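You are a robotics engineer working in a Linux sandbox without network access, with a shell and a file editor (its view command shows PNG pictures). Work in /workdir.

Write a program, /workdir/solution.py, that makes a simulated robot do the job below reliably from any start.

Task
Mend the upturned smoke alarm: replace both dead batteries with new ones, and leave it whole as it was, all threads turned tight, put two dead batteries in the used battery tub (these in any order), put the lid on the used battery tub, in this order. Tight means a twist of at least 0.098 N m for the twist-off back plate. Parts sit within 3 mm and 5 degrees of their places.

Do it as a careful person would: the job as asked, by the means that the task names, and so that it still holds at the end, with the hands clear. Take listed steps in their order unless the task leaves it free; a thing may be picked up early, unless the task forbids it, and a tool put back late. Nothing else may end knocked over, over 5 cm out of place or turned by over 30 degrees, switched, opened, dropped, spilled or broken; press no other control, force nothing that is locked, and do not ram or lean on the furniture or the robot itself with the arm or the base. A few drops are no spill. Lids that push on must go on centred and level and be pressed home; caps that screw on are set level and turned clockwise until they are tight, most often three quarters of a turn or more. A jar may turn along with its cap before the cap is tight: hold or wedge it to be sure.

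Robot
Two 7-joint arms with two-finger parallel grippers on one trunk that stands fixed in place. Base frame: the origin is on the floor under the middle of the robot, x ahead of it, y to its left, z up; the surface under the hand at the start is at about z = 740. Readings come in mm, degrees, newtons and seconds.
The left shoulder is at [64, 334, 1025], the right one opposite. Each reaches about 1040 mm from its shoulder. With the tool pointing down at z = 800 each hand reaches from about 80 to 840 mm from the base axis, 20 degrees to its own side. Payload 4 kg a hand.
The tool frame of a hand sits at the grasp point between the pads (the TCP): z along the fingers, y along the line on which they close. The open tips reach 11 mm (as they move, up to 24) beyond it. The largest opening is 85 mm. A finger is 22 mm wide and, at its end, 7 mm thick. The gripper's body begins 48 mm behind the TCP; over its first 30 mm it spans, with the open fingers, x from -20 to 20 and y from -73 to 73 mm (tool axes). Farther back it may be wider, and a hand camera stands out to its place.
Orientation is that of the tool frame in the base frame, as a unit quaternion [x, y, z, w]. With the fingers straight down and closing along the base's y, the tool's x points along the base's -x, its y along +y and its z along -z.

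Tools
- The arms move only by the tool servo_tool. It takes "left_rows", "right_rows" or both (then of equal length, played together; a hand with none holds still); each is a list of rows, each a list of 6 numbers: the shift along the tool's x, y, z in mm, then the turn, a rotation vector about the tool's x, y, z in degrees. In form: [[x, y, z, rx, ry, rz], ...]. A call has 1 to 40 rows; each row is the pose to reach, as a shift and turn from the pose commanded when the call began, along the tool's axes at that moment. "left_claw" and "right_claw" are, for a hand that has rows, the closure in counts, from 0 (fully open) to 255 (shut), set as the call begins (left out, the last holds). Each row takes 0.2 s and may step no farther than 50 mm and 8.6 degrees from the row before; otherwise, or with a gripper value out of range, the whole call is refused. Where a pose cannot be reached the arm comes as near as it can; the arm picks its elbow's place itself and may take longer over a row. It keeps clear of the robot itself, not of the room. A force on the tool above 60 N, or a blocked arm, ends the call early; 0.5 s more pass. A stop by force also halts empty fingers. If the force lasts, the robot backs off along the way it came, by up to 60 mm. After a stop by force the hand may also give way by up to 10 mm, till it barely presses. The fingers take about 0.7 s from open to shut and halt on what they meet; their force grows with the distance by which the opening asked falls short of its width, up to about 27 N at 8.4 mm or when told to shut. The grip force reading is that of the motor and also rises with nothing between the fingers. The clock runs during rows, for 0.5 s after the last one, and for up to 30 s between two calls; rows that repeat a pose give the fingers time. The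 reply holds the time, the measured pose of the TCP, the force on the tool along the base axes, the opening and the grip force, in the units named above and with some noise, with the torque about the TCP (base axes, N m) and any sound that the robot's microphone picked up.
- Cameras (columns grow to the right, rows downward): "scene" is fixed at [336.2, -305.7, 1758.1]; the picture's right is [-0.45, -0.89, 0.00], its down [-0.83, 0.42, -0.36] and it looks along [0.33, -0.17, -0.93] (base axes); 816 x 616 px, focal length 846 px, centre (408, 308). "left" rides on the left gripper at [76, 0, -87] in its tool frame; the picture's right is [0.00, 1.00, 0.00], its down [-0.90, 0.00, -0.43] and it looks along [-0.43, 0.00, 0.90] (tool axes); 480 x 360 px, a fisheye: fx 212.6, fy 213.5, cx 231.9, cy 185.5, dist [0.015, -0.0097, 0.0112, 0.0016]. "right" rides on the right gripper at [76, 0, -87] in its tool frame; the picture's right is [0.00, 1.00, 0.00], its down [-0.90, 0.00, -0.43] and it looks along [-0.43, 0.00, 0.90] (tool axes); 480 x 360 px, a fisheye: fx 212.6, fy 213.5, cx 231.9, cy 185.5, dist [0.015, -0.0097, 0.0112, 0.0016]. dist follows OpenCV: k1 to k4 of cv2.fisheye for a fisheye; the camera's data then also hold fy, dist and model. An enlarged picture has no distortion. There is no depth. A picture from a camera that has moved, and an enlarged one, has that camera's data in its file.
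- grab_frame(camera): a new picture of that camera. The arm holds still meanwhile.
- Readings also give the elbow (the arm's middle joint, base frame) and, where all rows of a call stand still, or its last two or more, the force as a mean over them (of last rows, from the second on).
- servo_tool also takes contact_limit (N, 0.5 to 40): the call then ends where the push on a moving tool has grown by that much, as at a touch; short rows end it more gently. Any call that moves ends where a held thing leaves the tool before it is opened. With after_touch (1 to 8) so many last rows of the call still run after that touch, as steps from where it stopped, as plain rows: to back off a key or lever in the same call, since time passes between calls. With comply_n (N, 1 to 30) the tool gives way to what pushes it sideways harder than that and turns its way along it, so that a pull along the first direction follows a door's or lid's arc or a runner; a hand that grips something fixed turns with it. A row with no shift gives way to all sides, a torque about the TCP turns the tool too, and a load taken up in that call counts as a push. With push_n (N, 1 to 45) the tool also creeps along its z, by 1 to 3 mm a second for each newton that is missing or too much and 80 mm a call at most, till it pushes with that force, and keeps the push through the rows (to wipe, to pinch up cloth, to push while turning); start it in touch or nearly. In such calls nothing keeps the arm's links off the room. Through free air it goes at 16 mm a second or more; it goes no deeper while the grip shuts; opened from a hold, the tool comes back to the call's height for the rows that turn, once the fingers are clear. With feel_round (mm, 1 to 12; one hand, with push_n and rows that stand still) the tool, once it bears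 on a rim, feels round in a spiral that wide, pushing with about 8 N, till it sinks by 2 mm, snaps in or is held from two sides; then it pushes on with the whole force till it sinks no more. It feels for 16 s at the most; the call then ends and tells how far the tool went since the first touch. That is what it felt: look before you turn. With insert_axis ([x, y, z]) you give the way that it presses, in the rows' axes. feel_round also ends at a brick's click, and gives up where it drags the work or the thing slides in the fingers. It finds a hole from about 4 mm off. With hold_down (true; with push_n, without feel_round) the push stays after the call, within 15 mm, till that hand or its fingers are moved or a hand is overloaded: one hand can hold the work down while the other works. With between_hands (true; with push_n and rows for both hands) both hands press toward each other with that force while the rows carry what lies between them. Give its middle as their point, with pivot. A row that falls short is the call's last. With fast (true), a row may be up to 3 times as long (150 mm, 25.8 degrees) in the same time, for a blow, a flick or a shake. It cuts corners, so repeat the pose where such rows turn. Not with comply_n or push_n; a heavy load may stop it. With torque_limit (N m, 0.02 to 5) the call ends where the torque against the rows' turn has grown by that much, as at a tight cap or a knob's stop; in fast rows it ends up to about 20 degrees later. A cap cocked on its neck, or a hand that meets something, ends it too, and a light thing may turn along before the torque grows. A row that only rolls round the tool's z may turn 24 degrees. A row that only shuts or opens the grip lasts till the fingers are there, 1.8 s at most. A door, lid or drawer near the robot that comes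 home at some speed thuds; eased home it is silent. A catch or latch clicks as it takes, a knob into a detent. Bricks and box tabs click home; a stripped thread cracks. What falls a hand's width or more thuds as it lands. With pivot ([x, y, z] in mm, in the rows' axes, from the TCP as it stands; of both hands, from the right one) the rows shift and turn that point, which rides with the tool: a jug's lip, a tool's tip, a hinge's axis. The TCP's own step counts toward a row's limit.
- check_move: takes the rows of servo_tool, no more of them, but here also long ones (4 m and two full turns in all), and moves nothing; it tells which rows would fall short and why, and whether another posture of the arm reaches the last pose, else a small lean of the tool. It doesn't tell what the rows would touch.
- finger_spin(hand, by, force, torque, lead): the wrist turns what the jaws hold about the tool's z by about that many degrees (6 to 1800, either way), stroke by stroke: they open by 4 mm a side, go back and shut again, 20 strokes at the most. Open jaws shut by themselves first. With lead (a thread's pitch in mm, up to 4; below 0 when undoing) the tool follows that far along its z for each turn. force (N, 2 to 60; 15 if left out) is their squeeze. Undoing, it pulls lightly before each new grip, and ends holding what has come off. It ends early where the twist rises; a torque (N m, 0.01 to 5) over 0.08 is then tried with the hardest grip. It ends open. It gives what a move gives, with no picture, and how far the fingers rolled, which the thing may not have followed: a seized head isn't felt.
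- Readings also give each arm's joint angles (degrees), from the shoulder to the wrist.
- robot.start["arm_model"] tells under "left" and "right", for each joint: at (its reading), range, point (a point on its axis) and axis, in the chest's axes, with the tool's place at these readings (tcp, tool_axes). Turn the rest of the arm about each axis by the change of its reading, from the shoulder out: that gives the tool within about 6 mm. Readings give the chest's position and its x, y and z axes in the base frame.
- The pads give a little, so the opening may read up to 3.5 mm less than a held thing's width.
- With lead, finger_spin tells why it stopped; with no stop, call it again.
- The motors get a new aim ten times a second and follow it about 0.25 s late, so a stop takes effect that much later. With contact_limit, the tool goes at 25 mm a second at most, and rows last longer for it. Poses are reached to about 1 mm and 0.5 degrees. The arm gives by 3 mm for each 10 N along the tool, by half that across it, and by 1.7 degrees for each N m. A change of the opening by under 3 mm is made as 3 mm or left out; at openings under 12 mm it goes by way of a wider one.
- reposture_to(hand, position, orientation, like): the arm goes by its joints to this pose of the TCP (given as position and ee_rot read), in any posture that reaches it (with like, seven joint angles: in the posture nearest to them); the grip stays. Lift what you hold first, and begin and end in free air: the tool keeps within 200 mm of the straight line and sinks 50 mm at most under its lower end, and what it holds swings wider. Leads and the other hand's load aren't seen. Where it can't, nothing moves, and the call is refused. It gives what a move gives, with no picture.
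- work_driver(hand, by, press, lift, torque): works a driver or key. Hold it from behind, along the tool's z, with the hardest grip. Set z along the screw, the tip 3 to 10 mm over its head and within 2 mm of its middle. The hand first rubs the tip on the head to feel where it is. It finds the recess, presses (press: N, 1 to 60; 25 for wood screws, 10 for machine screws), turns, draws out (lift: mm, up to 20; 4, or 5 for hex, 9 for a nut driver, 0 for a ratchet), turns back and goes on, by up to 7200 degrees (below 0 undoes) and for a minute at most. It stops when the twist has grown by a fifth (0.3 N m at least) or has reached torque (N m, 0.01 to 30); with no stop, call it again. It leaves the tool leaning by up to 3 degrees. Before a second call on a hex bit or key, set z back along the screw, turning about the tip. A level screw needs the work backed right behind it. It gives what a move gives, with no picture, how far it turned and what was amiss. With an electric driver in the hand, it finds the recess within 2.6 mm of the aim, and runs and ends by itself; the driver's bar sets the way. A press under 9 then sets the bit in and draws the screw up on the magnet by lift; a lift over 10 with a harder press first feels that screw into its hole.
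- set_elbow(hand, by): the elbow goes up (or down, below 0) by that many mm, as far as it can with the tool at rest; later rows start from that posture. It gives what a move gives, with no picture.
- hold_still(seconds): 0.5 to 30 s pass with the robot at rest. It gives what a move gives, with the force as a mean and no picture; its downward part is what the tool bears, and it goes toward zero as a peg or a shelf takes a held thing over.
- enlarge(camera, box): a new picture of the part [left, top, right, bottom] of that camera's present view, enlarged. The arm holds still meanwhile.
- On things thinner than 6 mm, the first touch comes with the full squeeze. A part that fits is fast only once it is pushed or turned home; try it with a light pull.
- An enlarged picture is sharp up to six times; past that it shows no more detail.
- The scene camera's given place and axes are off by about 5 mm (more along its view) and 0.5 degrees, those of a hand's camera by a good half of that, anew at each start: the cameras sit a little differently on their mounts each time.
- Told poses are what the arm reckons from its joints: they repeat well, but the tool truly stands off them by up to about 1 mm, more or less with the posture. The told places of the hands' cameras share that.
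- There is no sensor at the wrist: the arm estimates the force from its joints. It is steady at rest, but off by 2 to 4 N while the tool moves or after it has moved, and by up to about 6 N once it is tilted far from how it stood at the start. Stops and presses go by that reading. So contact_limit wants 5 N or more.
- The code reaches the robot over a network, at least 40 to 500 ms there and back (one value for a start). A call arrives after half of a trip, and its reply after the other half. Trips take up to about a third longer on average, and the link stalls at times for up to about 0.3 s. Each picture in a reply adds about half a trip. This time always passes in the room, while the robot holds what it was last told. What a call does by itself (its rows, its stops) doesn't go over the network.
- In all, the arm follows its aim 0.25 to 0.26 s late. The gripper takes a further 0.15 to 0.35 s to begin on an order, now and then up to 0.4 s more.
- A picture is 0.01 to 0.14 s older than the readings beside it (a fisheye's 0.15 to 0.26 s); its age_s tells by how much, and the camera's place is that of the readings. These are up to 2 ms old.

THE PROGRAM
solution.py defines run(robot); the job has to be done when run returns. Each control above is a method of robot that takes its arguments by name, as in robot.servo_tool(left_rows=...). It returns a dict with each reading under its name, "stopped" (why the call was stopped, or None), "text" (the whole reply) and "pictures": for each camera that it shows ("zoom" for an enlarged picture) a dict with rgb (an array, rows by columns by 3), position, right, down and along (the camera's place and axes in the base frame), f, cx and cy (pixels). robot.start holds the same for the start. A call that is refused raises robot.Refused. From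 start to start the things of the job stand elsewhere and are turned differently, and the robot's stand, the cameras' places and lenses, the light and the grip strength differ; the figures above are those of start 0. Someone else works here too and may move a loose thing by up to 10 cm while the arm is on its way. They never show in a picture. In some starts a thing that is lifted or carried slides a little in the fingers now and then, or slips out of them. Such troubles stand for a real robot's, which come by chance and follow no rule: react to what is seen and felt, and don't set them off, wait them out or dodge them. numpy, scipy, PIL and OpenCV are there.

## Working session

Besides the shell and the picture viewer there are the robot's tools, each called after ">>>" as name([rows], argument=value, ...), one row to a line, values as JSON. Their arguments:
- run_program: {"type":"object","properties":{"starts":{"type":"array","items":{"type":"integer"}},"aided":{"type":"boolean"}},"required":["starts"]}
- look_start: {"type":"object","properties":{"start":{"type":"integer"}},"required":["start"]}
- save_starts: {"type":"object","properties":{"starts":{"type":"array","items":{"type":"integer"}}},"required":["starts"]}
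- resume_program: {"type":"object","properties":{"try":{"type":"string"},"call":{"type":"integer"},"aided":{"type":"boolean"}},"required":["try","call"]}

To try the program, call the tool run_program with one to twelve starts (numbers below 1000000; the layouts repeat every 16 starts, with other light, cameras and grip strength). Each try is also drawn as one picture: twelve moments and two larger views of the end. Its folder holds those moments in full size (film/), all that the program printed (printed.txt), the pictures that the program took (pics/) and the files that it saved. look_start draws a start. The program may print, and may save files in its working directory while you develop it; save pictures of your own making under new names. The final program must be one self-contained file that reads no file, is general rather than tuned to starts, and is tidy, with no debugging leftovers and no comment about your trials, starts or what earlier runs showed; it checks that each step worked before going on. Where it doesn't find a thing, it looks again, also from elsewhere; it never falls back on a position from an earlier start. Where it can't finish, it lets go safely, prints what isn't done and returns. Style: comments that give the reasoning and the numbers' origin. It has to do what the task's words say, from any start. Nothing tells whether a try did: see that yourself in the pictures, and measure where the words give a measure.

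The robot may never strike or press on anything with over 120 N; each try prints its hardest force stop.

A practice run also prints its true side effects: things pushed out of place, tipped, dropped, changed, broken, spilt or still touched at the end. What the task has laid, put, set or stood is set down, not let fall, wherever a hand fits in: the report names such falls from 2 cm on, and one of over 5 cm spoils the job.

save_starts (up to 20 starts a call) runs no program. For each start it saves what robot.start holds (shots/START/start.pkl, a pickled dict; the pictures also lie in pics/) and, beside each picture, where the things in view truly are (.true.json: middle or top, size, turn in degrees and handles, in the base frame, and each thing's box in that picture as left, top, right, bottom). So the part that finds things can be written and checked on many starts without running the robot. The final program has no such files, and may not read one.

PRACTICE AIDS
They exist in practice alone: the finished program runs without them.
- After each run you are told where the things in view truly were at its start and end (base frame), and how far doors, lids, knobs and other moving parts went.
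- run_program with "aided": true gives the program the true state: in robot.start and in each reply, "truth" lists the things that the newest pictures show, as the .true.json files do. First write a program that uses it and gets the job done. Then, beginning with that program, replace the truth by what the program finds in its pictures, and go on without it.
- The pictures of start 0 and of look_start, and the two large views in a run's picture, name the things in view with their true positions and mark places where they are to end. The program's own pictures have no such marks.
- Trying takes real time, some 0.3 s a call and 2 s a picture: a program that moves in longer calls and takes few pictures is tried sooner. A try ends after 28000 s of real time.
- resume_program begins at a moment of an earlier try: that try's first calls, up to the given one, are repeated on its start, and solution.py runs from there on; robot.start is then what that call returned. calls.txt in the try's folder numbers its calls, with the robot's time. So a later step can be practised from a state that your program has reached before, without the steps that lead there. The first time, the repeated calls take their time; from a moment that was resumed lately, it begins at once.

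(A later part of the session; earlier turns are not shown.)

>>> run_program(starts=[156,157,158,159,160,161], aided=true)

```text
start 156: the program ran to its end; ended at 595 s after 296 calls; force stops 0; side effects: none; picture: runs/049_start156/film.png
truly, at the start (base frame, mm): fresh battery middle [513.0, -544.0, 751.0], turned -95.0 degrees; fresh battery middle [561.0, -548.0, 751.0], turned 85.0 degrees; twist-off back plate middle [650.0, -420.0, 795.0], turned -90.0 degrees; dead battery middle [665.0, -421.0, 783.0], turned -90.0 degrees; used battery tub top [407.0, -392.0, 744.0], turned -16.0 degrees; used battery tub middle [407.0, -392.0, 758.0], turned -16.0 degrees; small clear tray middle [537.0, -546.0, 746.0], turned -95.0 degrees; yellow terminal plug middle [546.0, -93.0, 756.0], turned -90.0 degrees; orange terminal plug middle [546.0, -41.0, 756.0], turned -90.0 degrees; upturned smoke alarm middle [650.0, -420.0, 771.0], turned -90.0 degrees; white terminal plug middle [546.0, 11.0, 756.0], turned -90.0 degrees; red fuse carrier middle [604.0, -93.0, 756.0], turned -90.0 degrees; red fuse carrier middle [604.0, -41.0, 756.0], turned -90.0 degrees; blue terminal plug middle [546.0, 63.0, 756.0], turned -90.0 degrees; grey relay middle [604.0, 11.0, 758.0], turned -90.0 degrees; grey relay middle [604.0, 63.0, 758.0], turned -90.0 degrees
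truly, at the end (base frame, mm): fresh battery middle [513.0, -544.0, 751.0], turned -95.0 degrees; fresh battery middle [561.0, -548.0, 751.0], turned 85.0 degrees; twist-off back plate middle [650.0, -420.0, 795.0], turned -90.0 degrees; dead battery middle [665.0, -421.0, 783.0], turned -90.0 degrees; used battery tub top [407.0, -392.0, 744.0], turned -16.0 degrees; used battery tub middle [407.0, -392.0, 758.0], turned -16.0 degrees; green tub lid middle [402.0, -328.0, 769.0], turned -15.0 degrees; blue terminal plug middle [546.0, 63.0, 756.0], turned -90.0 degrees; small clear tray middle [537.0, -546.0, 746.0], turned -95.0 degrees; white terminal plug middle [546.0, 11.0, 756.0], turned -90.0 degrees; orange terminal plug middle [546.0, -41.0, 756.0], turned -90.0 degrees; grey relay middle [604.0, 63.0, 758.0], turned -90.0 degrees; upturned smoke alarm middle [650.0, -420.0, 771.0], turned -90.0 degrees; grey relay middle [604.0, 11.0, 758.0], turned -90.0 degrees; yellow terminal plug middle [546.0, -93.0, 756.0], turned -90.0 degrees; red fuse carrier middle [604.0, -41.0, 756.0], turned -90.0 degrees
DROP (745, 180) -> True 64 (745, 0) tub moved 0
DROP (745, 180) -> True 63 (745, 0) tub moved 0
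DROP (769, 90) While trying to recover: the right hand doesn't get to [ 241. -340.  849.]
While trying to recover: the right hand doesn't get to [ 241. -340.  849.]
While trying to recover: the right hand doesn't get to [ 241. -340.  849.]
While trying to recover: the right hand doesn't get to [ 241. -340.  849.]
While trying to recover: the right hand doesn't get to [ 241. -340.  849.]
While trying to recover: the right hand doesn't get to [ 241. -340.  849.]
While trying to recover: the right hand doesn't get to [ 241. -340.  849.]
-> False 79 (769, 90) tub moved 1

start 157: the program ran to its end; ended at 938 s after 439 calls; force stops 0; side effects: sv tub was pushed out of place; sv tub was dropped, not set down; picture: runs/049_start157/film.png
truly, at the start (base frame, mm): fresh battery middle [655.0, -555.0, 751.0], turned -90.0 degrees; fresh battery middle [703.0, -554.0, 751.0], turned 90.0 degrees; twist-off back plate middle [650.0, -420.0, 795.0], turned -90.0 degrees; dead battery middle [664.0, -421.0, 783.0], turned -90.0 degrees; used battery tub top [573.0, -236.0, 744.0], turned 62.0 degrees; used battery tub middle [573.0, -236.0, 758.0], turned 62.0 degrees; orange terminal plug middle [546.0, -41.0, 756.0], turned -90.0 degrees; yellow terminal plug middle [546.0, -93.0, 756.0], turned -90.0 degrees; white terminal plug middle [546.0, 11.0, 756.0], turned -90.0 degrees; blue terminal plug middle [546.0, 63.0, 756.0], turned -90.0 degrees; red fuse carrier middle [604.0, -41.0, 756.0], turned -90.0 degrees; red fuse carrier middle [604.0, -93.0, 756.0], turned -90.0 degrees; grey relay middle [604.0, 11.0, 758.0], turned -90.0 degrees; grey relay middle [604.0, 63.0, 758.0], turned -90.0 degrees; dark parts holder middle [645.0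, -15.0, 748.0], turned -90.0 degrees; brass thumb nut middle [662.0, -41.0, 753.0], turned -90.0 degrees
truly, at the end (base frame, mm): fresh battery middle [655.0, -555.0, 751.0], turned -90.0 degrees; fresh battery middle [703.0, -554.0, 751.0], turned 90.0 degrees; twist-off back plate middle [650.0, -420.0, 795.0], turned -90.0 degrees; dead battery middle [665.0, -421.0, 783.0], turned -90.0 degrees; used battery tub top [410.0, -294.0, 753.0], turned 149.0 degrees; used battery tub middle [409.0, -293.0, 767.0], turned 149.0 degrees; upturned smoke alarm middle [650.0, -420.0, 771.0], turned -90.0 degrees; green tub lid middle [397.0, -280.0, 745.0], turned 59.0 degrees; small clear tray middle [679.0, -555.0, 746.0], turned -90.0 degrees; blue terminal plug middle [546.0, 63.0, 756.0], turned -90.0 degrees; white terminal plug middle [546.0, 11.0, 756.0], turned -90.0 degrees; orange terminal plug middle [546.0, -41.0, 756.0], turned -90.0 degrees; grey relay middle [604.0, 63.0, 758.0], turned -90.0 degrees; yellow terminal plug middle [546.0, -93.0, 756.0], turned -90.0 degrees; grey relay middle [604.0, 11.0, 758.0], turned -90.0 degrees; red fuse carrier middle [604.0, -93.0, 756.0], turned -90.0 degrees
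DROP (763, 40) -> True 41 (745, 0) tub moved 1
DROP (763, 40) -> True 41 (745, 0) tub moved 1
down DROP (745, 180) While trying to recover: the left hand doesn't get to [ 477. -246.  914.]
While trying to recover: the left hand doesn't get to [ 477. -246.  914.]
While trying to recover: the left hand doesn't get to [ 477. -246.  914.]
While trying to recover: the left hand doesn't get to [ 477. -246.  914.]
While trying to recover: the left hand doesn't get to [ 477. -246.  914.]
While trying to recover: the left hand doesn't get to [ 477. -246.  914.]
While trying to recover: the left hand doesn't get to [ 477. -246.  914.]
-> False 205 (745, 180) tub moved 177

start 158: the program ran to its end; ended at 1098 s after 455 calls; force stops 0; side effects: none; picture: runs/049_start158/film.png
truly, at the start (base frame, mm): fresh battery middle [549.0, -504.0, 751.0], turned -114.0 degrees; fresh battery middle [593.0, -523.0, 751.0], turned 66.0 degrees; twist-off back plate middle [700.0, -420.0, 795.0], turned -90.0 degrees; used battery tub top [540.0, -256.0, 744.0], turned 78.0 degrees; used battery tub middle [540.0, -256.0, 758.0], turned 78.0 degrees; yellow terminal plug middle [596.0, -93.0, 756.0], turned -90.0 degrees; orange terminal plug middle [596.0, -41.0, 756.0], turned -90.0 degrees; white terminal plug middle [596.0, 11.0, 756.0], turned -90.0 degrees; red fuse carrier middle [654.0, -93.0, 756.0], turned -90.0 degrees; blue terminal plug middle [596.0, 63.0, 756.0], turned -90.0 degrees; red fuse carrier middle [654.0, -41.0, 756.0], turned -90.0 degrees; grey relay middle [654.0, 11.0, 758.0], turned -90.0 degrees; small clear tray middle [571.0, -513.0, 746.0], turned -114.0 degrees; grey relay middle [654.0, 63.0, 758.0], turned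 -90.0 degrees; wing nut middle [712.0, -93.0, 755.0], turned -90.0 degrees; brass thumb nut middle [712.0, -41.0, 753.0], turned -90.0 degrees
truly, at the end (base frame, mm): fresh battery middle [549.0, -504.0, 751.0], turned -114.0 degrees; fresh battery middle [593.0, -523.0, 751.0], turned 66.0 degrees; twist-off back plate middle [701.0, -420.0, 795.0], turned -90.0 degrees; dead battery middle [715.0, -421.0, 783.0], turned -90.0 degrees; used battery tub top [544.0, -257.0, 744.0], turned 77.0 degrees; used battery tub middle [544.0, -257.0, 758.0], turned 77.0 degrees; yellow terminal plug middle [596.0, -93.0, 756.0], turned -90.0 degrees; red fuse carrier middle [654.0, -93.0, 756.0], turned -90.0 degrees; orange terminal plug middle [596.0, -41.0, 756.0], turned -90.0 degrees; red fuse carrier middle [654.0, -41.0, 756.0], turned -90.0 degrees; wing nut middle [712.0, -93.0, 755.0], turned -90.0 degrees; white terminal plug middle [596.0, 11.0, 756.0], turned -90.0 degrees; brass thumb nut middle [712.0, -41.0, 753.0], turned -90.0 degrees; grey relay middle [654.0, 11.0, 758.0], turned -90.0 degrees; dark parts holder middle [695.0, -15.0, 748.0], turned -90.0 degrees; green tub lid middle [566.0, -383.0, 745.0], turned -15.0 degrees
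DROP (745, 180) -> True 63 (745, 0) tub moved 0
DROP (763, 40) -> True 43 (745, 0) tub moved 1
DROP (763, 40) -> True 44 (745, 0) tub moved 3
DROP (763, 40) -> True 44 (745, 0) tub moved 0
DROP (745, 180) -> True 63 (745, 0) tub moved 0
DROP (763, 40) -> True 43 (745, 0) tub moved 1

start 159: the program ran to its end; ended at 1134 s after 524 calls; force stops 0; side effects: none; picture: runs/049_start159/film.png
truly, at the start (base frame, mm): fresh battery middle [557.0, -598.0, 751.0], turned -53.0 degrees; fresh battery middle [596.0, -570.0, 751.0], turned 127.0 degrees; twist-off back plate middle [650.0, -420.0, 795.0], turned -90.0 degrees; used battery tub top [500.0, -338.0, 744.0], turned 48.0 degrees; used battery tub middle [500.0, -338.0, 758.0], turned 48.0 degrees; yellow terminal plug middle [546.0, -93.0, 756.0], turned -90.0 degrees; orange terminal plug middle [546.0, -41.0, 756.0], turned -90.0 degrees; red fuse carrier middle [604.0, -93.0, 756.0], turned -90.0 degrees; red fuse carrier middle [604.0, -41.0, 756.0], turned -90.0 degrees; white terminal plug middle [546.0, 11.0, 756.0], turned -90.0 degrees; grey relay middle [604.0, 11.0, 758.0], turned -90.0 degrees; small clear tray middle [577.0, -584.0, 746.0], turned -53.0 degrees; wing nut middle [662.0, -93.0, 755.0], turned -90.0 degrees; brass thumb nut middle [662.0, -41.0, 753.0], turned -90.0 degrees; blue terminal plug middle [546.0, 63.0, 756.0], turned -90.0 degrees; dark parts holder middle [645.0, -15.0, 748.0], turned -90.0 degrees
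truly, at the end (base frame, mm): fresh battery middle [557.0, -598.0, 751.0], turned -53.0 degrees; fresh battery middle [596.0, -570.0, 751.0], turned 127.0 degrees; twist-off back plate middle [650.0, -420.0, 795.0], turned -90.0 degrees; dead battery middle [665.0, -421.0, 783.0], turned -90.0 degrees; used battery tub top [505.0, -341.0, 744.0], turned 50.0 degrees; used battery tub middle [505.0, -341.0, 758.0], turned 50.0 degrees; green tub lid middle [516.0, -456.0, 745.0], turned -165.0 degrees; upturned smoke alarm middle [650.0, -420.0, 771.0], turned -90.0 degrees; small clear tray middle [577.0, -584.0, 746.0], turned -53.0 degrees; blue terminal plug middle [546.0, 63.0, 756.0], turned -90.0 degrees; white terminal plug middle [546.0, 11.0, 756.0], turned -90.0 degrees; orange terminal plug middle [546.0, -41.0, 756.0], turned -90.0 degrees; grey relay middle [604.0, 63.0, 758.0], turned -90.0 degrees; grey relay middle [604.0, 11.0, 758.0], turned -90.0 degrees; yellow terminal plug middle [546.0, -93.0, 756.0], turned -90.0 degrees; red fuse carrier middle [604.0, -41.0, 756.0], turned -90.0 degrees
DROP (745, 0) -> True 42 (745, 0) tub moved 8
DROP (763, 40) -> True 41 (745, 0) tub moved 0
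DROP (745, 180) -> True 64 (745, 0) tub moved 0
DROP (745, 0) -> True 58 (745, 0) tub moved 6
down DROP (745, 180) -> True 79 (745, 0) tub moved 19
DROP (745, 180) -> True 64 (745, 0) tub moved 0

start 160: the program ran to its end; ended at 437 s after 269 calls; force stops 0; side effects: none; picture: runs/049_start160/film.png
truly, at the start (base frame, mm): fresh battery middle [664.0, -638.0, 751.0], turned -53.0 degrees; fresh battery middle [702.0, -610.0, 751.0], turned 127.0 degrees; twist-off back plate middle [700.0, -420.0, 795.0], turned -90.0 degrees; dead battery middle [715.0, -421.0, 783.0], turned -90.0 degrees; used battery tub top [693.0, -233.0, 744.0], turned 92.0 degrees; used battery tub middle [693.0, -233.0, 758.0], turned 92.0 degrees; yellow terminal plug middle [596.0, -93.0, 756.0], turned -90.0 degrees; orange terminal plug middle [596.0, -41.0, 756.0], turned -90.0 degrees; white terminal plug middle [596.0, 11.0, 756.0], turned -90.0 degrees; blue terminal plug middle [596.0, 63.0, 756.0], turned -90.0 degrees; red fuse carrier middle [654.0, -93.0, 756.0], turned -90.0 degrees; red fuse carrier middle [654.0, -41.0, 756.0], turned -90.0 degrees; grey relay middle [654.0, 11.0, 758.0], turned -90.0 degrees; grey relay middle [654.0, 63.0, 758.0], turned -90.0 degrees; wing nut middle [712.0, -93.0, 755.0], turned -90.0 degrees; brass thumb nut middle [712.0, -41.0, 753.0], turned -90.0 degrees
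truly, at the end (base frame, mm): fresh battery middle [664.0, -638.0, 751.0], turned -53.0 degrees; fresh battery middle [702.0, -610.0, 751.0], turned 127.0 degrees; twist-off back plate middle [700.0, -420.0, 795.0], turned -90.0 degrees; dead battery middle [715.0, -421.0, 783.0], turned -90.0 degrees; used battery tub top [586.0, -334.0, 744.0], turned 165.0 degrees; used battery tub middle [586.0, -334.0, 758.0], turned 165.0 degrees; green tub lid middle [565.0, -386.0, 745.0], turned -15.0 degrees; upturned smoke alarm middle [700.0, -420.0, 771.0], turned -90.0 degrees; small clear tray middle [683.0, -624.0, 746.0], turned -53.0 degrees; yellow terminal plug middle [596.0, -93.0, 756.0], turned -90.0 degrees; red fuse carrier middle [654.0, -93.0, 756.0], turned -90.0 degrees; blue terminal plug middle [596.0, 63.0, 756.0], turned -90.0 degrees; white terminal plug middle [596.0, 11.0, 756.0], turned -90.0 degrees; wing nut middle [712.0, -93.0, 755.0], turned -90.0 degrees; orange terminal plug middle [596.0, -41.0, 756.0], turned -90.0 degrees; battery leaflet middle [949.0, -440.0, 873.0], turned -85.0 degrees
DROP (745, 0) -> True 41 (745, 0) tub moved 185
TROUBLE the left hand doesn't get to [ 477. -246.  915.]
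TROUBLE the tub is nowhere to be seen
TROUBLE the tub is nowhere to be seen
TROUBLE the tub is nowhere to be seen
TROUBLE the left hand doesn't get to [ 477. -246.  915.]

start 161: the program ran to its end; ended at 635 s after 304 calls; force stops 0; side effects: none; picture: runs/049_start161/film.png
truly, at the start (base frame, mm): fresh battery middle [583.0, -549.0, 751.0], turned -97.0 degrees; fresh battery middle [630.0, -555.0, 751.0], turned 83.0 degrees; twist-off back plate middle [650.0, -420.0, 795.0], turned -90.0 degrees; dead battery middle [664.0, -421.0, 783.0], turned -90.0 degrees; used battery tub top [573.0, -246.0, 744.0], turned -117.0 degrees; used battery tub middle [573.0, -246.0, 758.0], turned -117.0 degrees; orange terminal plug middle [546.0, -41.0, 756.0], turned -90.0 degrees; yellow terminal plug middle [546.0, -93.0, 756.0], turned -90.0 degrees; white terminal plug middle [546.0, 11.0, 756.0], turned -90.0 degrees; red fuse carrier middle [604.0, -41.0, 756.0], turned -90.0 degrees; grey relay middle [604.0, 11.0, 758.0], turned -90.0 degrees; red fuse carrier middle [604.0, -93.0, 756.0], turned -90.0 degrees; blue terminal plug middle [546.0, 63.0, 756.0], turned -90.0 degrees; grey relay middle [604.0, 63.0, 758.0], turned -90.0 degrees; brass thumb nut middle [662.0, -41.0, 753.0], turned -90.0 degrees; brass thumb nut middle [662.0, 11.0, 753.0], turned -90.0 degrees
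truly, at the end (base frame, mm): fresh battery middle [583.0, -549.0, 751.0], turned -97.0 degrees; fresh battery middle [630.0, -555.0, 751.0], turned 83.0 degrees; twist-off back plate middle [650.0, -420.0, 795.0], turned -90.0 degrees; dead battery middle [665.0, -421.0, 783.0], turned -90.0 degrees; used battery tub top [573.0, -246.0, 744.0], turned -117.0 degrees; used battery tub middle [573.0, -246.0, 758.0], turned -117.0 degrees; red fuse carrier middle [604.0, -93.0, 756.0], turned -90.0 degrees; wing nut middle [662.0, -93.0, 755.0], turned -90.0 degrees; yellow terminal plug middle [546.0, -93.0, 756.0], turned -90.0 degrees; green tub lid middle [497.0, -238.0, 769.0], turned 67.0 degrees; red fuse carrier middle [604.0, -41.0, 756.0], turned -90.0 degrees; brass thumb nut middle [662.0, -41.0, 753.0], turned -90.0 degrees; orange terminal plug middle [546.0, -41.0, 756.0], turned -90.0 degrees; display unit middle [733.0, -67.0, 757.0], turned -90.0 degrees; dark parts holder middle [645.0, -15.0, 748.0], turned -90.0 degrees; grey relay middle [604.0, 11.0, 758.0], turned -90.0 degrees
DROP (769, 90) While trying to recover: the lid is nowhere to be seen
While trying to recover: the lid is nowhere to be seen
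While trying to recover: the lid is nowhere to be seen
While trying to recover: the lid is nowhere to be seen
While trying to recover: the lid is nowhere to be seen
While trying to recover: the lid is nowhere to be seen
While trying to recover: the lid is nowhere to be seen
-> False 254 (769, 90) tub moved 1
```

```bash
cd /workdir; tail -3 solution.py; ls runs | tail -7; for s in 157 160; do echo == $s; grep -n "DROPPED\|> nudge\|TROUBLE\|<  locate\|> grip\|<  feel\|> turn_over\|> lay_aside\|heard\|fit tub" runs/049_start$s/log.txt | cut -c1-190 | awk -v s=$s '/DROPPED/{n++} (s==157&&n>=3)||(s==160)' | head -34; done
```

```text
        except Trouble as e:
            print('TROUBLE', e); job.withdraw()
    job.finish()
048_start155
049_start156
049_start157
049_start158
049_start159
049_start160
049_start161
== 157
416:DROPPED green tub lid ([522.0, -217.0, 745.0], 180)
435:<  locate [ 521.8 -218.7  750. ] y62.0 l[ 0.2 -0.2]
437:> grip lid [ 521.8 -218.7  750. ] y62.0 l[ 0.2 -0.2] None
443:<  feel -0.26
446:> turn_over
454:<  turn_over TROUBLE the left hand doesn't get to [ 477. -246.  914.]
455:<  pick_up TROUBLE the left hand doesn't get to [ 477. -246.  914.]
456:<  fetch TROUBLE the left hand doesn't get to [ 477. -246.  914.]
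462:> lay_aside
474:<  feel 8.12
496:<  locate [ 508.6 -423.8  750.3] y0.4 l[ 0.6 -1.2]
498:> grip lid [ 508.6 -423.8  750.3] y0.4 l[ 0.6 -1.2] None
503:<  feel -0.08
506:> turn_over
514:<  turn_over TROUBLE the left hand doesn't get to [ 477. -246.  914.]
515:<  pick_up TROUBLE the left hand doesn't get to [ 477. -246.  914.]
516:<  fetch TROUBLE the left hand doesn't get to [ 477. -246.  914.]
521:> lay_aside
533:<  feel 8.74
556:<  locate [ 512.  -423.8  750.3] y0.4 l[ 0.6 -0.1]
558:> grip lid [ 512.  -423.8  750.3] y0.4 l[ 0.6 -0.1] None
563:<  feel 0.19
566:> turn_over
574:<  turn_over TROUBLE the left hand doesn't get to [ 477. -246.  914.]
575:<  pick_up TROUBLE the left hand doesn't get to [ 477. -246.  914.]
576:<  fetch TROUBLE the left hand doesn't get to [ 477. -246.  914.]
582:> lay_aside
594:<  feel 8.86
616:<  locate [ 510.2 -423.6  750.4] y0.2 l[ 0.6 -1.8]
618:> grip lid [ 510.2 -423.6  750.4] y0.2 l[ 0.6 -1.8] None
623:<  feel -0.19
626:> turn_over
635:<  turn_over TROUBLE the left hand doesn't get to [ 477. -246.  914.]
636:<  pick_up TROUBLE the left hand doesn't get to [ 477. -246.  914.]
== 160
24:<  feel 15.06
59:<  locate [ 786.9 -218.3  751.6] y91.1 l[-1.1 -0.5]
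61:> grip lid [ 786.9 -218.3  751.6] y91.1 l[-1.1 -0.5] None
66:<  feel 0.11
76:    fit tub 1 [ 694.  -234.3  775.3] y91.9 l[0. 0.] q0.95  TRUE d=[ 1.  -1.3 17.3] dy=-0.1 tilt 0
85:DROPPED green tub lid ([633.0, -273.0, 745.0], 0)
104:<  locate [ 633.2 -274.1  751.5] y92.9 l[-0.9 -0.1]
106:> grip lid [ 633.2 -274.1  751.5] y92.9 l[-0.9 -0.1] None
115:<  feel 14.25
116:<  grip TROUBLE the fingers don't get down beside the lid
117:> nudge lid [ 633.2 -274.1  751.5] y92.9 l[-0.9 -0.1]
137:<  locate [ 631.4 -229.8  751.5] y92.5 l[-0.5 -0.1]
139:> grip lid [ 631.4 -229.8  751.5] y92.5 l[-0.5 -0.1] None
144:<  feel -0.04
147:> lay_aside
159:<  feel 8.60
216:    fit tub 1 [ 566.7 -368.3  775.3] y-0.0 l[0. 0.] q0.81  TRUE d=[-0.3 -1.3 17.3] dy=180.0 tilt 0
232:<  locate [ 559.3 -423.2  751.3] y-0.1 l[-0.6 -0.8]
234:> grip lid [ 559.3 -423.2  751.3] y-0.1 l[-0.6 -0.8] None
239:<  feel -0.28
242:> turn_over
250:<  turn_over TROUBLE the left hand doesn't get to [ 477. -246.  915.]
446:> turn_over
452:<  turn_over TROUBLE the left hand doesn't get to [ 477. -246.  915.]
457:> lay_aside
468:<  feel 8.74
```

```bash
cd /workdir; ls; wc -l src/*.py; cat build.sh; cat flip.sh; cat fault.sh; cat drops.sh
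```

```text
__pycache__
build.sh
dev
drops.sh
exp.sh
fault.sh
final_candidate_1.py
flip.sh
m0.png
m1.png
m2.png
m3.png
pics
runs
shots
solution.py
src
src_bak_030
src_bak_044
start0
v.png
v1.png
    7 src/0_head.py
  101 src/a_geometry.py
  368 src/b_vision.py
  325 src/c_arm.py
  576 src/d_job.py
 1377 total
#!/bin/bash
cd /workdir; cat src/0_head.py src/a_geometry.py src/b_vision.py src/c_arm.py src/d_job.py > solution.py
[ "$1" = dev ] && cat dev/wrap.py >> solution.py
python3 -m py_compile solution.py && (python3 -m pyflakes solution.py 2>/dev/null; wc -l solution.py)
#!/bin/bash
cd /workdir; ./build.sh dev
echo "SUBJECTS = [('plate', 'twist-off')] * $1 + [('lid', 'green tub lid')] * $2" >> solution.py
cat dev/${3:-flip1}.py >> solution.py; python3 -m py_compile solution.py
#!/bin/bash
cd /workdir; ./build.sh dev
echo "FAULT_GRIPS = $1
FAULT_CALLS = dict(plate1=[3,4], dead1=[2,3,4], dead2=[2,3,4], new1=[1,1,2], new2=[1,1,2], plate2=[1,2], lid1=[1,2,3])" >> solution.py
cat dev/fault.py >> solution.py; python3 -m py_compile solution.py
#!/bin/bash
cd /workdir; ./build.sh dev
echo "SUBJECTS = [('plate', 'twist-off')] * $1 + [('lid', 'green tub lid')] * $2" >> solution.py
cat dev/drops.py >> solution.py; python3 -m py_compile solution.py
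```

```bash
cd /workdir; cat src/0_head.py src/a_geometry.py src/c_arm.py
```

```text
"""Mends the upturned smoke alarm and shuts its dead batteries into the used battery tub.

The right hand does the work and its camera does all the seeing; the left hand holds the
alarm down while a cell is pulled, and helps to turn over a plate or lid that has fallen face
down. Each thing is found afresh just before it is handled, and each step is checked and, if
need be, tried again from whatever state the things are in.
"""
from collections import namedtuple

import cv2
import numpy as np
from scipy.ndimage import gaussian_filter1d
from scipy.optimize import least_squares
from scipy.spatial.transform import Rotation


class Trouble(Exception):
    """A step went otherwise than planned; it can be looked at afresh and tried again."""


# ---------------------------------------------------------------------------- geometry

UP = np.array([0.0, 0.0, 1.0])


def turn(vector):
    """Rotation matrix of a rotation vector in degrees."""
    return Rotation.from_rotvec(vector, degrees=True).as_matrix()


def turn_vector(matrix):
    return Rotation.from_matrix(matrix).as_rotvec(degrees=True)


def unit(vector):
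    return vector / np.linalg.norm(vector, axis=-1, keepdims=True)


def wrap(angle, period=360.0):
    return (angle + period / 2) % period - period / 2


def bearing(vector):
    return float(np.degrees(np.arctan2(vector[1], vector[0])))


class Pose:
    """A place p and axes R (columns), in the base frame unless said otherwise."""

    def __init__(self, p, R=np.eye(3)):
        self.p, self.R = np.array(p, float), np.array(R, float)

    def __mul__(self, other):
        return Pose(self.at(other.p), self.R @ other.R)

    def inverse(self):
        return Pose(-self.p @ self.R, self.R.T)

    def at(self, points):
        return np.asarray(points, float) @ self.R.T + self.p

    def moved(self, shift=(0, 0, 0), twist=(0, 0, 0)):
        """Shifted along and turned about the base's axes."""
        return Pose(self.p + shift, turn(twist) @ self.R)

    def raised(self, by):
        """Shifted along its own z."""
        return self * Pose(by * UP)

    def spun(self, by):
        """Turned about its own z."""
        return self * flat([0, 0, 0], by)

    def at_place(self, p):
        return Pose(p, self.R)

    def at_height(self, z):
        return Pose([self.p[0], self.p[1], z], self.R)

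    @property
    def yaw(self):
        return float(np.degrees(np.arctan2(self.R[1, 0] - self.R[0, 1], self.R[0, 0] + self.R[1, 1])))

    @property
    def lean(self):
        """The level rotation vector that follows the yaw."""
        return turn_vector(self.R @ turn(-self.yaw * UP))

    @property
    def tilt(self):
        return float(np.linalg.norm(self.lean))


def flat(p, yaw):
    return Pose(p, turn(yaw * UP))


def apart(a, b):
    """Level distance between two poses."""
    return float(np.linalg.norm((a.p - b.p)[:2]))


def patch(pose, xs, ys, z=0.0, grain=0.5):
    """A grid of places over the ranges xs and ys, in the plane at z of pose's frame."""
    x, y = (np.arange(low, high + grain / 2, grain) for low, high in (xs, ys))
    return pose.at(np.stack(np.broadcast_arrays(x[:, None], y[None, :], float(z)), axis=-1))


# ---------------------------------------------------------------------------- the arms
# Hands are planned in an upright frame: the tool's frame turned half round its y, so that z runs
# from the fingers to the wrist. The camera then sits 76 mm out on the hand's -x side.

FLIP = np.diag([-1.0, 1.0, -1.0])
LEFT_SHOULDER = np.array([64.0, 334.0, 1025.0])
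RIGHT_SHOULDER = LEFT_SHOULDER * [1, -1, 1]
MID_YAW = 152.0  # the middle of the yaws that the wrist can take over the table


def tip(opening):
    """How far the fingertips reach past the TCP: they swing on links 57.5 mm long."""
    return np.sqrt(57.5 ** 2 - (opening / 2 - 5.5) ** 2) - 33.0


def handy_turn(*poses):
    """0 or 180: the turn of the hand against a thing that suits the wrist best at all its poses."""
    return min((0, 180), key=lambda spin: max(abs(wrap(pose.yaw + spin - MID_YAW)) for pose in poses))


def within_reach(hand, below=0.0):
    """Leans the right hand toward its shoulder, about a point below the TCP, as far as needed.

    By the arm model the wrist's centre lies 310 mm behind the TCP and reaches about 725 mm.
    """
    pivot = hand.raised(-below).p
    step = Pose(pivot, turn(0.5 * unit(np.cross(UP, RIGHT_SHOULDER - pivot)))) * Pose(-pivot)
    for _ in range(50):
        if np.linalg.norm(hand.raised(310).p - RIGHT_SHOULDER) > 720:
            hand = step * hand
    return hand


class Arm:
    """One arm, moved by poses in the base frame.

    Rows count from the pose last commanded, which is never told: aim is the estimate of it.
    """

    def __init__(self, robot, side):
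        self.robot, self.side, self.reply = robot, side, robot.start
        self.aim = self.pose
        self.width = 0.0  # of what the jaws hold
        self.heard = ""

    def read(self, name):
        return np.array(self.reply[f"{self.side}_{name}"], float)

    @property
    def pose(self):
        return Pose(self.read("position"), Rotation.from_quat(self.read("ee_rot")).as_matrix() @ FLIP)

    def play(self, poses, opening=None, **options):
        """One call of servo_tool. Gives whether it ran to its end."""
        steps = [self.aim.inverse() * pose for pose in poses]
        options[f"{self.side}_rows"] = [np.r_[FLIP @ s.p, FLIP @ turn_vector(s.R)].tolist() for s in steps]
        if opening is not None:  # 0 counts are 85.4 mm, and each count shuts by 0.337 mm
            options[f"{self.side}_claw"] = int(np.clip(round((85.4 - opening) / 0.337), 0, 255)) if opening else 255
        self.reply = self.robot.servo_tool(**options)
        self.heard += " ".join(line for line in self.reply["text"].splitlines() if "heard" in line)
        stopped = self.reply["stopped"] or ""
        self.aim = self.pose if stopped or "push_n" in options else poses[-1]
        if self.width and ("left the tool" in stopped or self.read("opening") < self.width - 4):
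            self.width = 0.0
            raise Trouble("it slipped out of the fingers")
        if stopped and not options.keys() & {"contact_limit", "push_n"}:
            raise Trouble(stopped)
        return not stopped

    def move(self, goal, step, opening=None, **options):
        """A straight move in rows of step mm and 8 degrees, then two rows of rest.

        The yaw changes on the side that the wrist can go. Gives whether it got there.
        """
        start = self.aim
        shift, lean = goal.p - start.p, goal.lean - start.lean
        swing = wrap(goal.yaw - MID_YAW) - wrap(start.yaw - MID_YAW)
        count = int(max(np.linalg.norm(shift) / step, (abs(swing) + np.linalg.norm(lean)) / 8)) + 1
        poses = [flat(start.p + t * shift, start.yaw + t * swing).moved(twist=start.lean + t * lean)
                 for t in np.minimum(np.arange(1, count + 3) / count, 1)]
        # 20 rows keep each call's turn under 180 degrees
        return all(self.play(poses[i:i + 20], opening, **options) for i in range(0, len(poses), 20))

    def go(self, goal, opening=None, step=40.0, **options):
        """A move through free air. What it misses by corrects the aim, and so the next move."""
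        for _ in range(3):
            self.move(goal, min(step, 30.0) if self.width else step, opening, **options)
            miss, twist = self.pose.p - goal.p, turn_vector(self.pose.R @ goal.R.T)
            if np.linalg.norm(miss) < 2 and np.linalg.norm(twist) < 1.5:
                self.aim = goal.moved(miss / 2, twist / 2)  # half of a small miss is friction's chance
                return
            self.aim = self.pose
            if np.linalg.norm(self.read("ft_force")) > 12:  # twice what the estimate may be off
                break
        raise Trouble(f"the {self.side} hand doesn't get to {np.round(goal.p)}")

    def reposture(self, goal, joints):
        """Goes to goal in the posture nearest to these joint angles."""
        self.reply = self.robot.reposture_to(hand=self.side, position=goal.p.tolist(), like=joints,
                                             orientation=Rotation.from_matrix(goal.R @ FLIP).as_quat().tolist())
        self.aim = self.pose
        if self.reply["stopped"]:
            raise Trouble(self.reply["stopped"])

    def feel(self, goal, enough):
        """Goes slowly toward goal till it touches; gives how far short it stands, along its z.

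        The force estimate can fake a touch, so one that is more than enough short is tried again.
        """
        for again in (False, True):
            if again:
                self.move(self.aim.raised(3), 3.0)
            self.move(goal, 3.0, contact_limit=6)
            short = (goal.inverse() * self.pose).p[2]
            if short <= enough:
                break
        return short

    def shut(self, width):
        """Grips a thing of that width, or else opens again. The pads' give makes it read up to 3.5 mm less."""
        before = float(self.read("opening"))
        try:
            self.play([self.aim], 0)
            if not width - 3.5 < self.read("opening") < width + 2.5:
                raise Trouble(f"the jaws met {self.read('opening'):.0f} mm instead of {width:.0f}")
        except Trouble:
            self.release(before)
            raise
        self.width = width

    def release(self, opening):
        """Takes all push off the thing and opens."""
        self.width = 0.0
        self.move(self.pose, 5.0)
        self.play([self.aim], opening)
        self.play([self.aim] * 2)


# ---------------------------------------------------------------------------- finding things

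class Eye:
    """The right hand's camera, and the ways of finding things with it."""

    AREA = np.array([[330.0, -720.0], [790.0, -150.0]])  # where the right hand can work on the table

    def __init__(self, robot, arm):
        self.robot, self.arm = robot, arm
        self.lens = robot.start["pictures"]["right"]
        self.on_hand = arm.pose.inverse() * camera_pose(self.lens)
        self.mount, self.cast = np.zeros(6), np.zeros(3)
        self.table = 740.0  # as the task tells it, till it has been felt
        self.overview = []
        self.last = {}  # where each shape was last known to be

    @property
    def clear(self):
        """The TCP's height for travel: fingers and load pass 25 mm over the closed alarm."""
        return self.table + 110

    def rise(self, height=None):
        height = height or self.clear
        if self.arm.aim.p[2] < height - 5:
            self.arm.go(within_reach(self.arm.aim.at_height(height)), step=20.0)

    def travel(self, goal, opening=None, height=None):
        """Up to the clear height (or the one given), across, and warily down to goal."""
        height = height or self.clear
        self.rise(height)
        self.arm.go(within_reach(goal.at_height(max(goal.p[2], height))), opening)
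        if goal.p[2] < height:
            self.arm.go(goal, step=5.0, contact_limit=10)

    def look(self, centre, half):
        """An enlarged picture that reaches half mm to each side of centre."""
        q = (self.arm.pose * self.on_hand).inverse().at(centre)
        f, off_axis = self.lens["f"], np.hypot(q[0], q[1]) + 1e-6
        middle = [self.lens["cx"], self.lens["cy"]] + f * np.arctan2(off_axis, q[2]) * q[:2] / off_axis
        size, frame = f * np.arctan(half / np.linalg.norm(q)), np.array(self.lens["rgb"].shape[1::-1])
        box = np.r_[np.clip(middle - size, 0, frame - 60), np.clip(middle + size, 60, frame)]
        reply = self.robot.enlarge(camera="right", box=[int(side) for side in box])
        return View(reply["pictures"]["zoom"], self.arm.pose, self.mount, self.cast)

    def look_down(self, pose, half):
        """A picture from over pose, the hand so far aside that neither fingers nor load hide it."""
        place = np.r_[np.clip(pose.p[:2], *self.AREA), self.clear]
        # Small changes of the opening are dropped, so empty jaws wait at 45 mm, far from any grip's.
        self.travel(flat(place, pose.yaw + handy_turn(pose)) * Pose([90, 0, 0]), None if self.arm.width else 45)
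        return self.look(pose.p, half)

    def survey(self, shift):
        """Six pictures from 350 mm up that cover the area; shift varies where they are taken."""
        self.overview = []
        for y in (-620 + shift, -450 + shift, -280 + shift):
            self.travel(flat([600 - shift / 2, y + 76, self.table + 260], 90))
            for x in (470, 730):
                centre = np.array([x, y + 30, self.table])
                self.overview.append((self.look(centre, 200), centre))
        colours = np.concatenate([view.log[::8, ::8].reshape(-1, 3) for view, _ in self.overview])
        self.cast[:] = np.median(colours - colours[:, 1:2], axis=0)  # most of it all is table

    def leads(self, shape, wanted):
        """The three likeliest places of shape in the survey's pictures."""
        hits = [(score, pose) for view, centre in self.overview for floor in shape.floors[::2]
                for score, pose in search(view, shape, Pose(centre).raised(floor + shape.rest), 135, 1.5, 3)
                if score > shape.sure - 0.15 and wanted(pose) and view.shows(shape, pose)]
        leads = []
        for _, pose in sorted(hits, key=lambda hit: -hit[0]):
            if all(apart(pose, lead) > 40 for lead in leads):
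                leads.append(pose)
        return leads[:3]

    def guesses(self, shape, wanted):
        """Where to look: where it was, round about there, then wherever new surveys suggest."""
        first = [self.last[shape]] if shape in self.last else self.leads(shape, wanted)
        yield from first
        for near in first[:1]:
            yield from (near.moved(turn(angle * UP) @ [85, 0, 0]) for angle in range(0, 360, 60))
        for shift in (0, 85):
            self.survey(shift)
            yield from self.leads(shape, wanted)

    def pick_out(self, view, shape, guess, wanted):
        """The best hit round guess: level on one of the floors or else, after a fall, leaning on something."""
        def best_in(planes):
            hits = [hit for plane in planes for hit in search(view, shape, plane, 65, 1.3, 4)
                    if wanted(hit.pose) and view.shows(shape, hit.pose)]
            # Of two twins, such as the cells, the one at the guess is meant.
            return max(hits, key=lambda hit: hit.score + 0.15 * (apart(hit.pose, guess) < 12), default=Hit(0.0, guess))

        ground = Pose(guess.p).at_height(self.table + shape.rest)
        level = best_in(ground.raised(floor) for floor in shape.floors)
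        if level.score > shape.sure + 0.15 or not all(shape.tilt):
            return level
        leaning = best_in(ground.raised(22).moved(twist=turn(angle * UP) @ [30, 0, 0]) for angle in range(0, 360, 45))
        climbed = [climb(view, shape, hit) for hit in (level, leaning) if hit.score > shape.sure - 0.2]
        return max([level] + [hit for hit in climbed if hit.score > level.score + 0.05], key=lambda hit: hit.score)

    def inspect(self, shape, guess, wanted):
        """Searches round guess, moving over a likely hit for a square look. Gives view and pose."""
        for _ in range(3):
            view = self.look_down(guess, shape.radius + 60)
            score, pose = self.pick_out(view, shape, guess, wanted)
            if score < shape.sure - 0.2:
                return None
            if apart(pose, guess) < 12 and abs(wrap(pose.yaw - guess.yaw, 180)) < 20:
                return (view, pose) if score > shape.sure else None
            guess = pose
        return None

    def sight(self, shape, wanted=lambda pose: True):
        """Finds a thing and measures it in one picture from above. Gives view and pose."""
        for guess in self.guesses(shape, wanted):
            found = self.inspect(shape, guess, wanted)
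            if found:
                view, pose = found
                return view, self.note(shape, fit([view], shape, pose, [3, 3, 0, 0, 0, 3])[0], view)
        raise Trouble(f"the {shape.name} is nowhere to be seen")

    def note(self, shape, pose, view):
        """Keeps a thing's pose, the right way round by its marks in view, and gives it."""
        self.last[shape] = max(pose, pose.spun(180), key=lambda pose: shape.front(view, pose))
        return self.last[shape]

    def locate(self, shape, opening, wanted=lambda pose: True, goal=None):
        """Finds a thing, hovers over it as for a grip, and measures its height and tilt too.

        The picture from above gives the line of sight, the one from the hover how far along it
        the thing lies. goal is where it is to go, which bears on the turn of the hand.
        """
        above, pose = self.sight(shape, wanted)
        views = []
        if isinstance(shape, Cell):  # its flanks tell its height only when seen from the side too
            across = self.arm.aim.R[:, 1]
            self.travel(self.arm.aim.moved(-np.copysign(70, across[0]) * across))
            views.append(self.look(pose.p, shape.radius + 25))
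        self.travel(flat(pose.p, pose.yaw + handy_turn(pose, goal or pose)).at_height(self.clear), opening)
        views.append(self.look(pose.p, shape.radius + 25))
        starts = [pose]
        if pose.tilt > 5:  # one picture tells a tilt only to about 10 degrees
            starts += [pose.moved(twist=more * unit(pose.lean)) for more in (-10, -5, 5, 10)]
        heights = self.table + shape.rest + np.arange(0, 60, 2.5)
        pose, agreement = max((triangulate(above, views, shape, start, heights) for start in starts),
                              key=lambda result: result[1])
        if agreement < (0.5 if shape.face_up(views[-1], pose) else 0.33):  # the lid's label is a third of its edges
            raise Trouble(f"the pictures of the {shape.name} don't agree")
        return self.note(shape, pose, above)

    def calibrate(self, plate):
        """Finds the camera's error on its mount, from pictures of the plate all round and from above.

        Turning the hand swings the error round the true place; so it gives that place too.
        """
        views = []
        for yaw, height in ((15, 0), (105, 0), (195, 0), (285, 0), (150, 75)):
            self.travel(flat(plate.p, yaw).at_height(self.clear + height), 85)
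            views.append(self.look(plate.p, 65))
        views.append(self.look_down(plate, 65))
        # The task puts a hand camera's error at about 3 mm and 0.3 degrees. The fit reaches only
        # 3 mm, so a search over five times that, in height too, gives it its start.
        hits = max(([search(view, PLATE, plate.raised(z), 25)[0] for view in views[:4]] for z in range(-15, 16, 3)),
                   key=lambda hits: sum(hit.score for hit in hits))
        centre = np.r_[np.mean([hit.pose.p[:2] for hit in hits], axis=0), plate.p[2]]
        self.mount[:3] += np.mean([(centre - hit.pose.p) @ view.hand.R for view, hit in zip(views, hits)], axis=0)
        plate, agreement = fit(views, PLATE, flat(centre, plate.yaw), [3, 3, 0, 0, 0, 3],
                               (3.0, 3.0, 1.5, 0.8), [3, 3, 3, 0.4, 0.4, 0.4])
        if agreement < 0.7:
            self.mount[:] = 0
            raise Trouble("the pictures of the plate don't agree")
        self.last[PLATE] = plate
        return plate

    def free_spot(self, near, avoid):
        """A bare place on the table for a thing and the fingers, close to near and 60 mm from avoid."""
        spots = [flat(near.p, angle).at_height(self.table) * Pose([radius, 0, 0])
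                 for radius in range(140, 340, 25) for angle in sorted(range(0, 360, 15), key=lambda a: abs(a - 180))]
        for spot in spots:
            inside = np.all(spot.p[:2] > self.AREA[0] + 50) and np.all(spot.p[:2] < self.AREA[1] - 50)
            view = min(self.overview, key=lambda station: np.linalg.norm(station[1] - spot.p))[0]
            if inside and all(apart(spot, other) > 60 for other in avoid) and view.plain(spot.p, 72, 0.03):
                if self.look_down(spot, 100).plain(spot.p, 60, 0.07):  # from close by, shadows reach 0.04
                    return spot
                avoid = avoid + [spot]
        raise Trouble("there is no bare place on the table")
```

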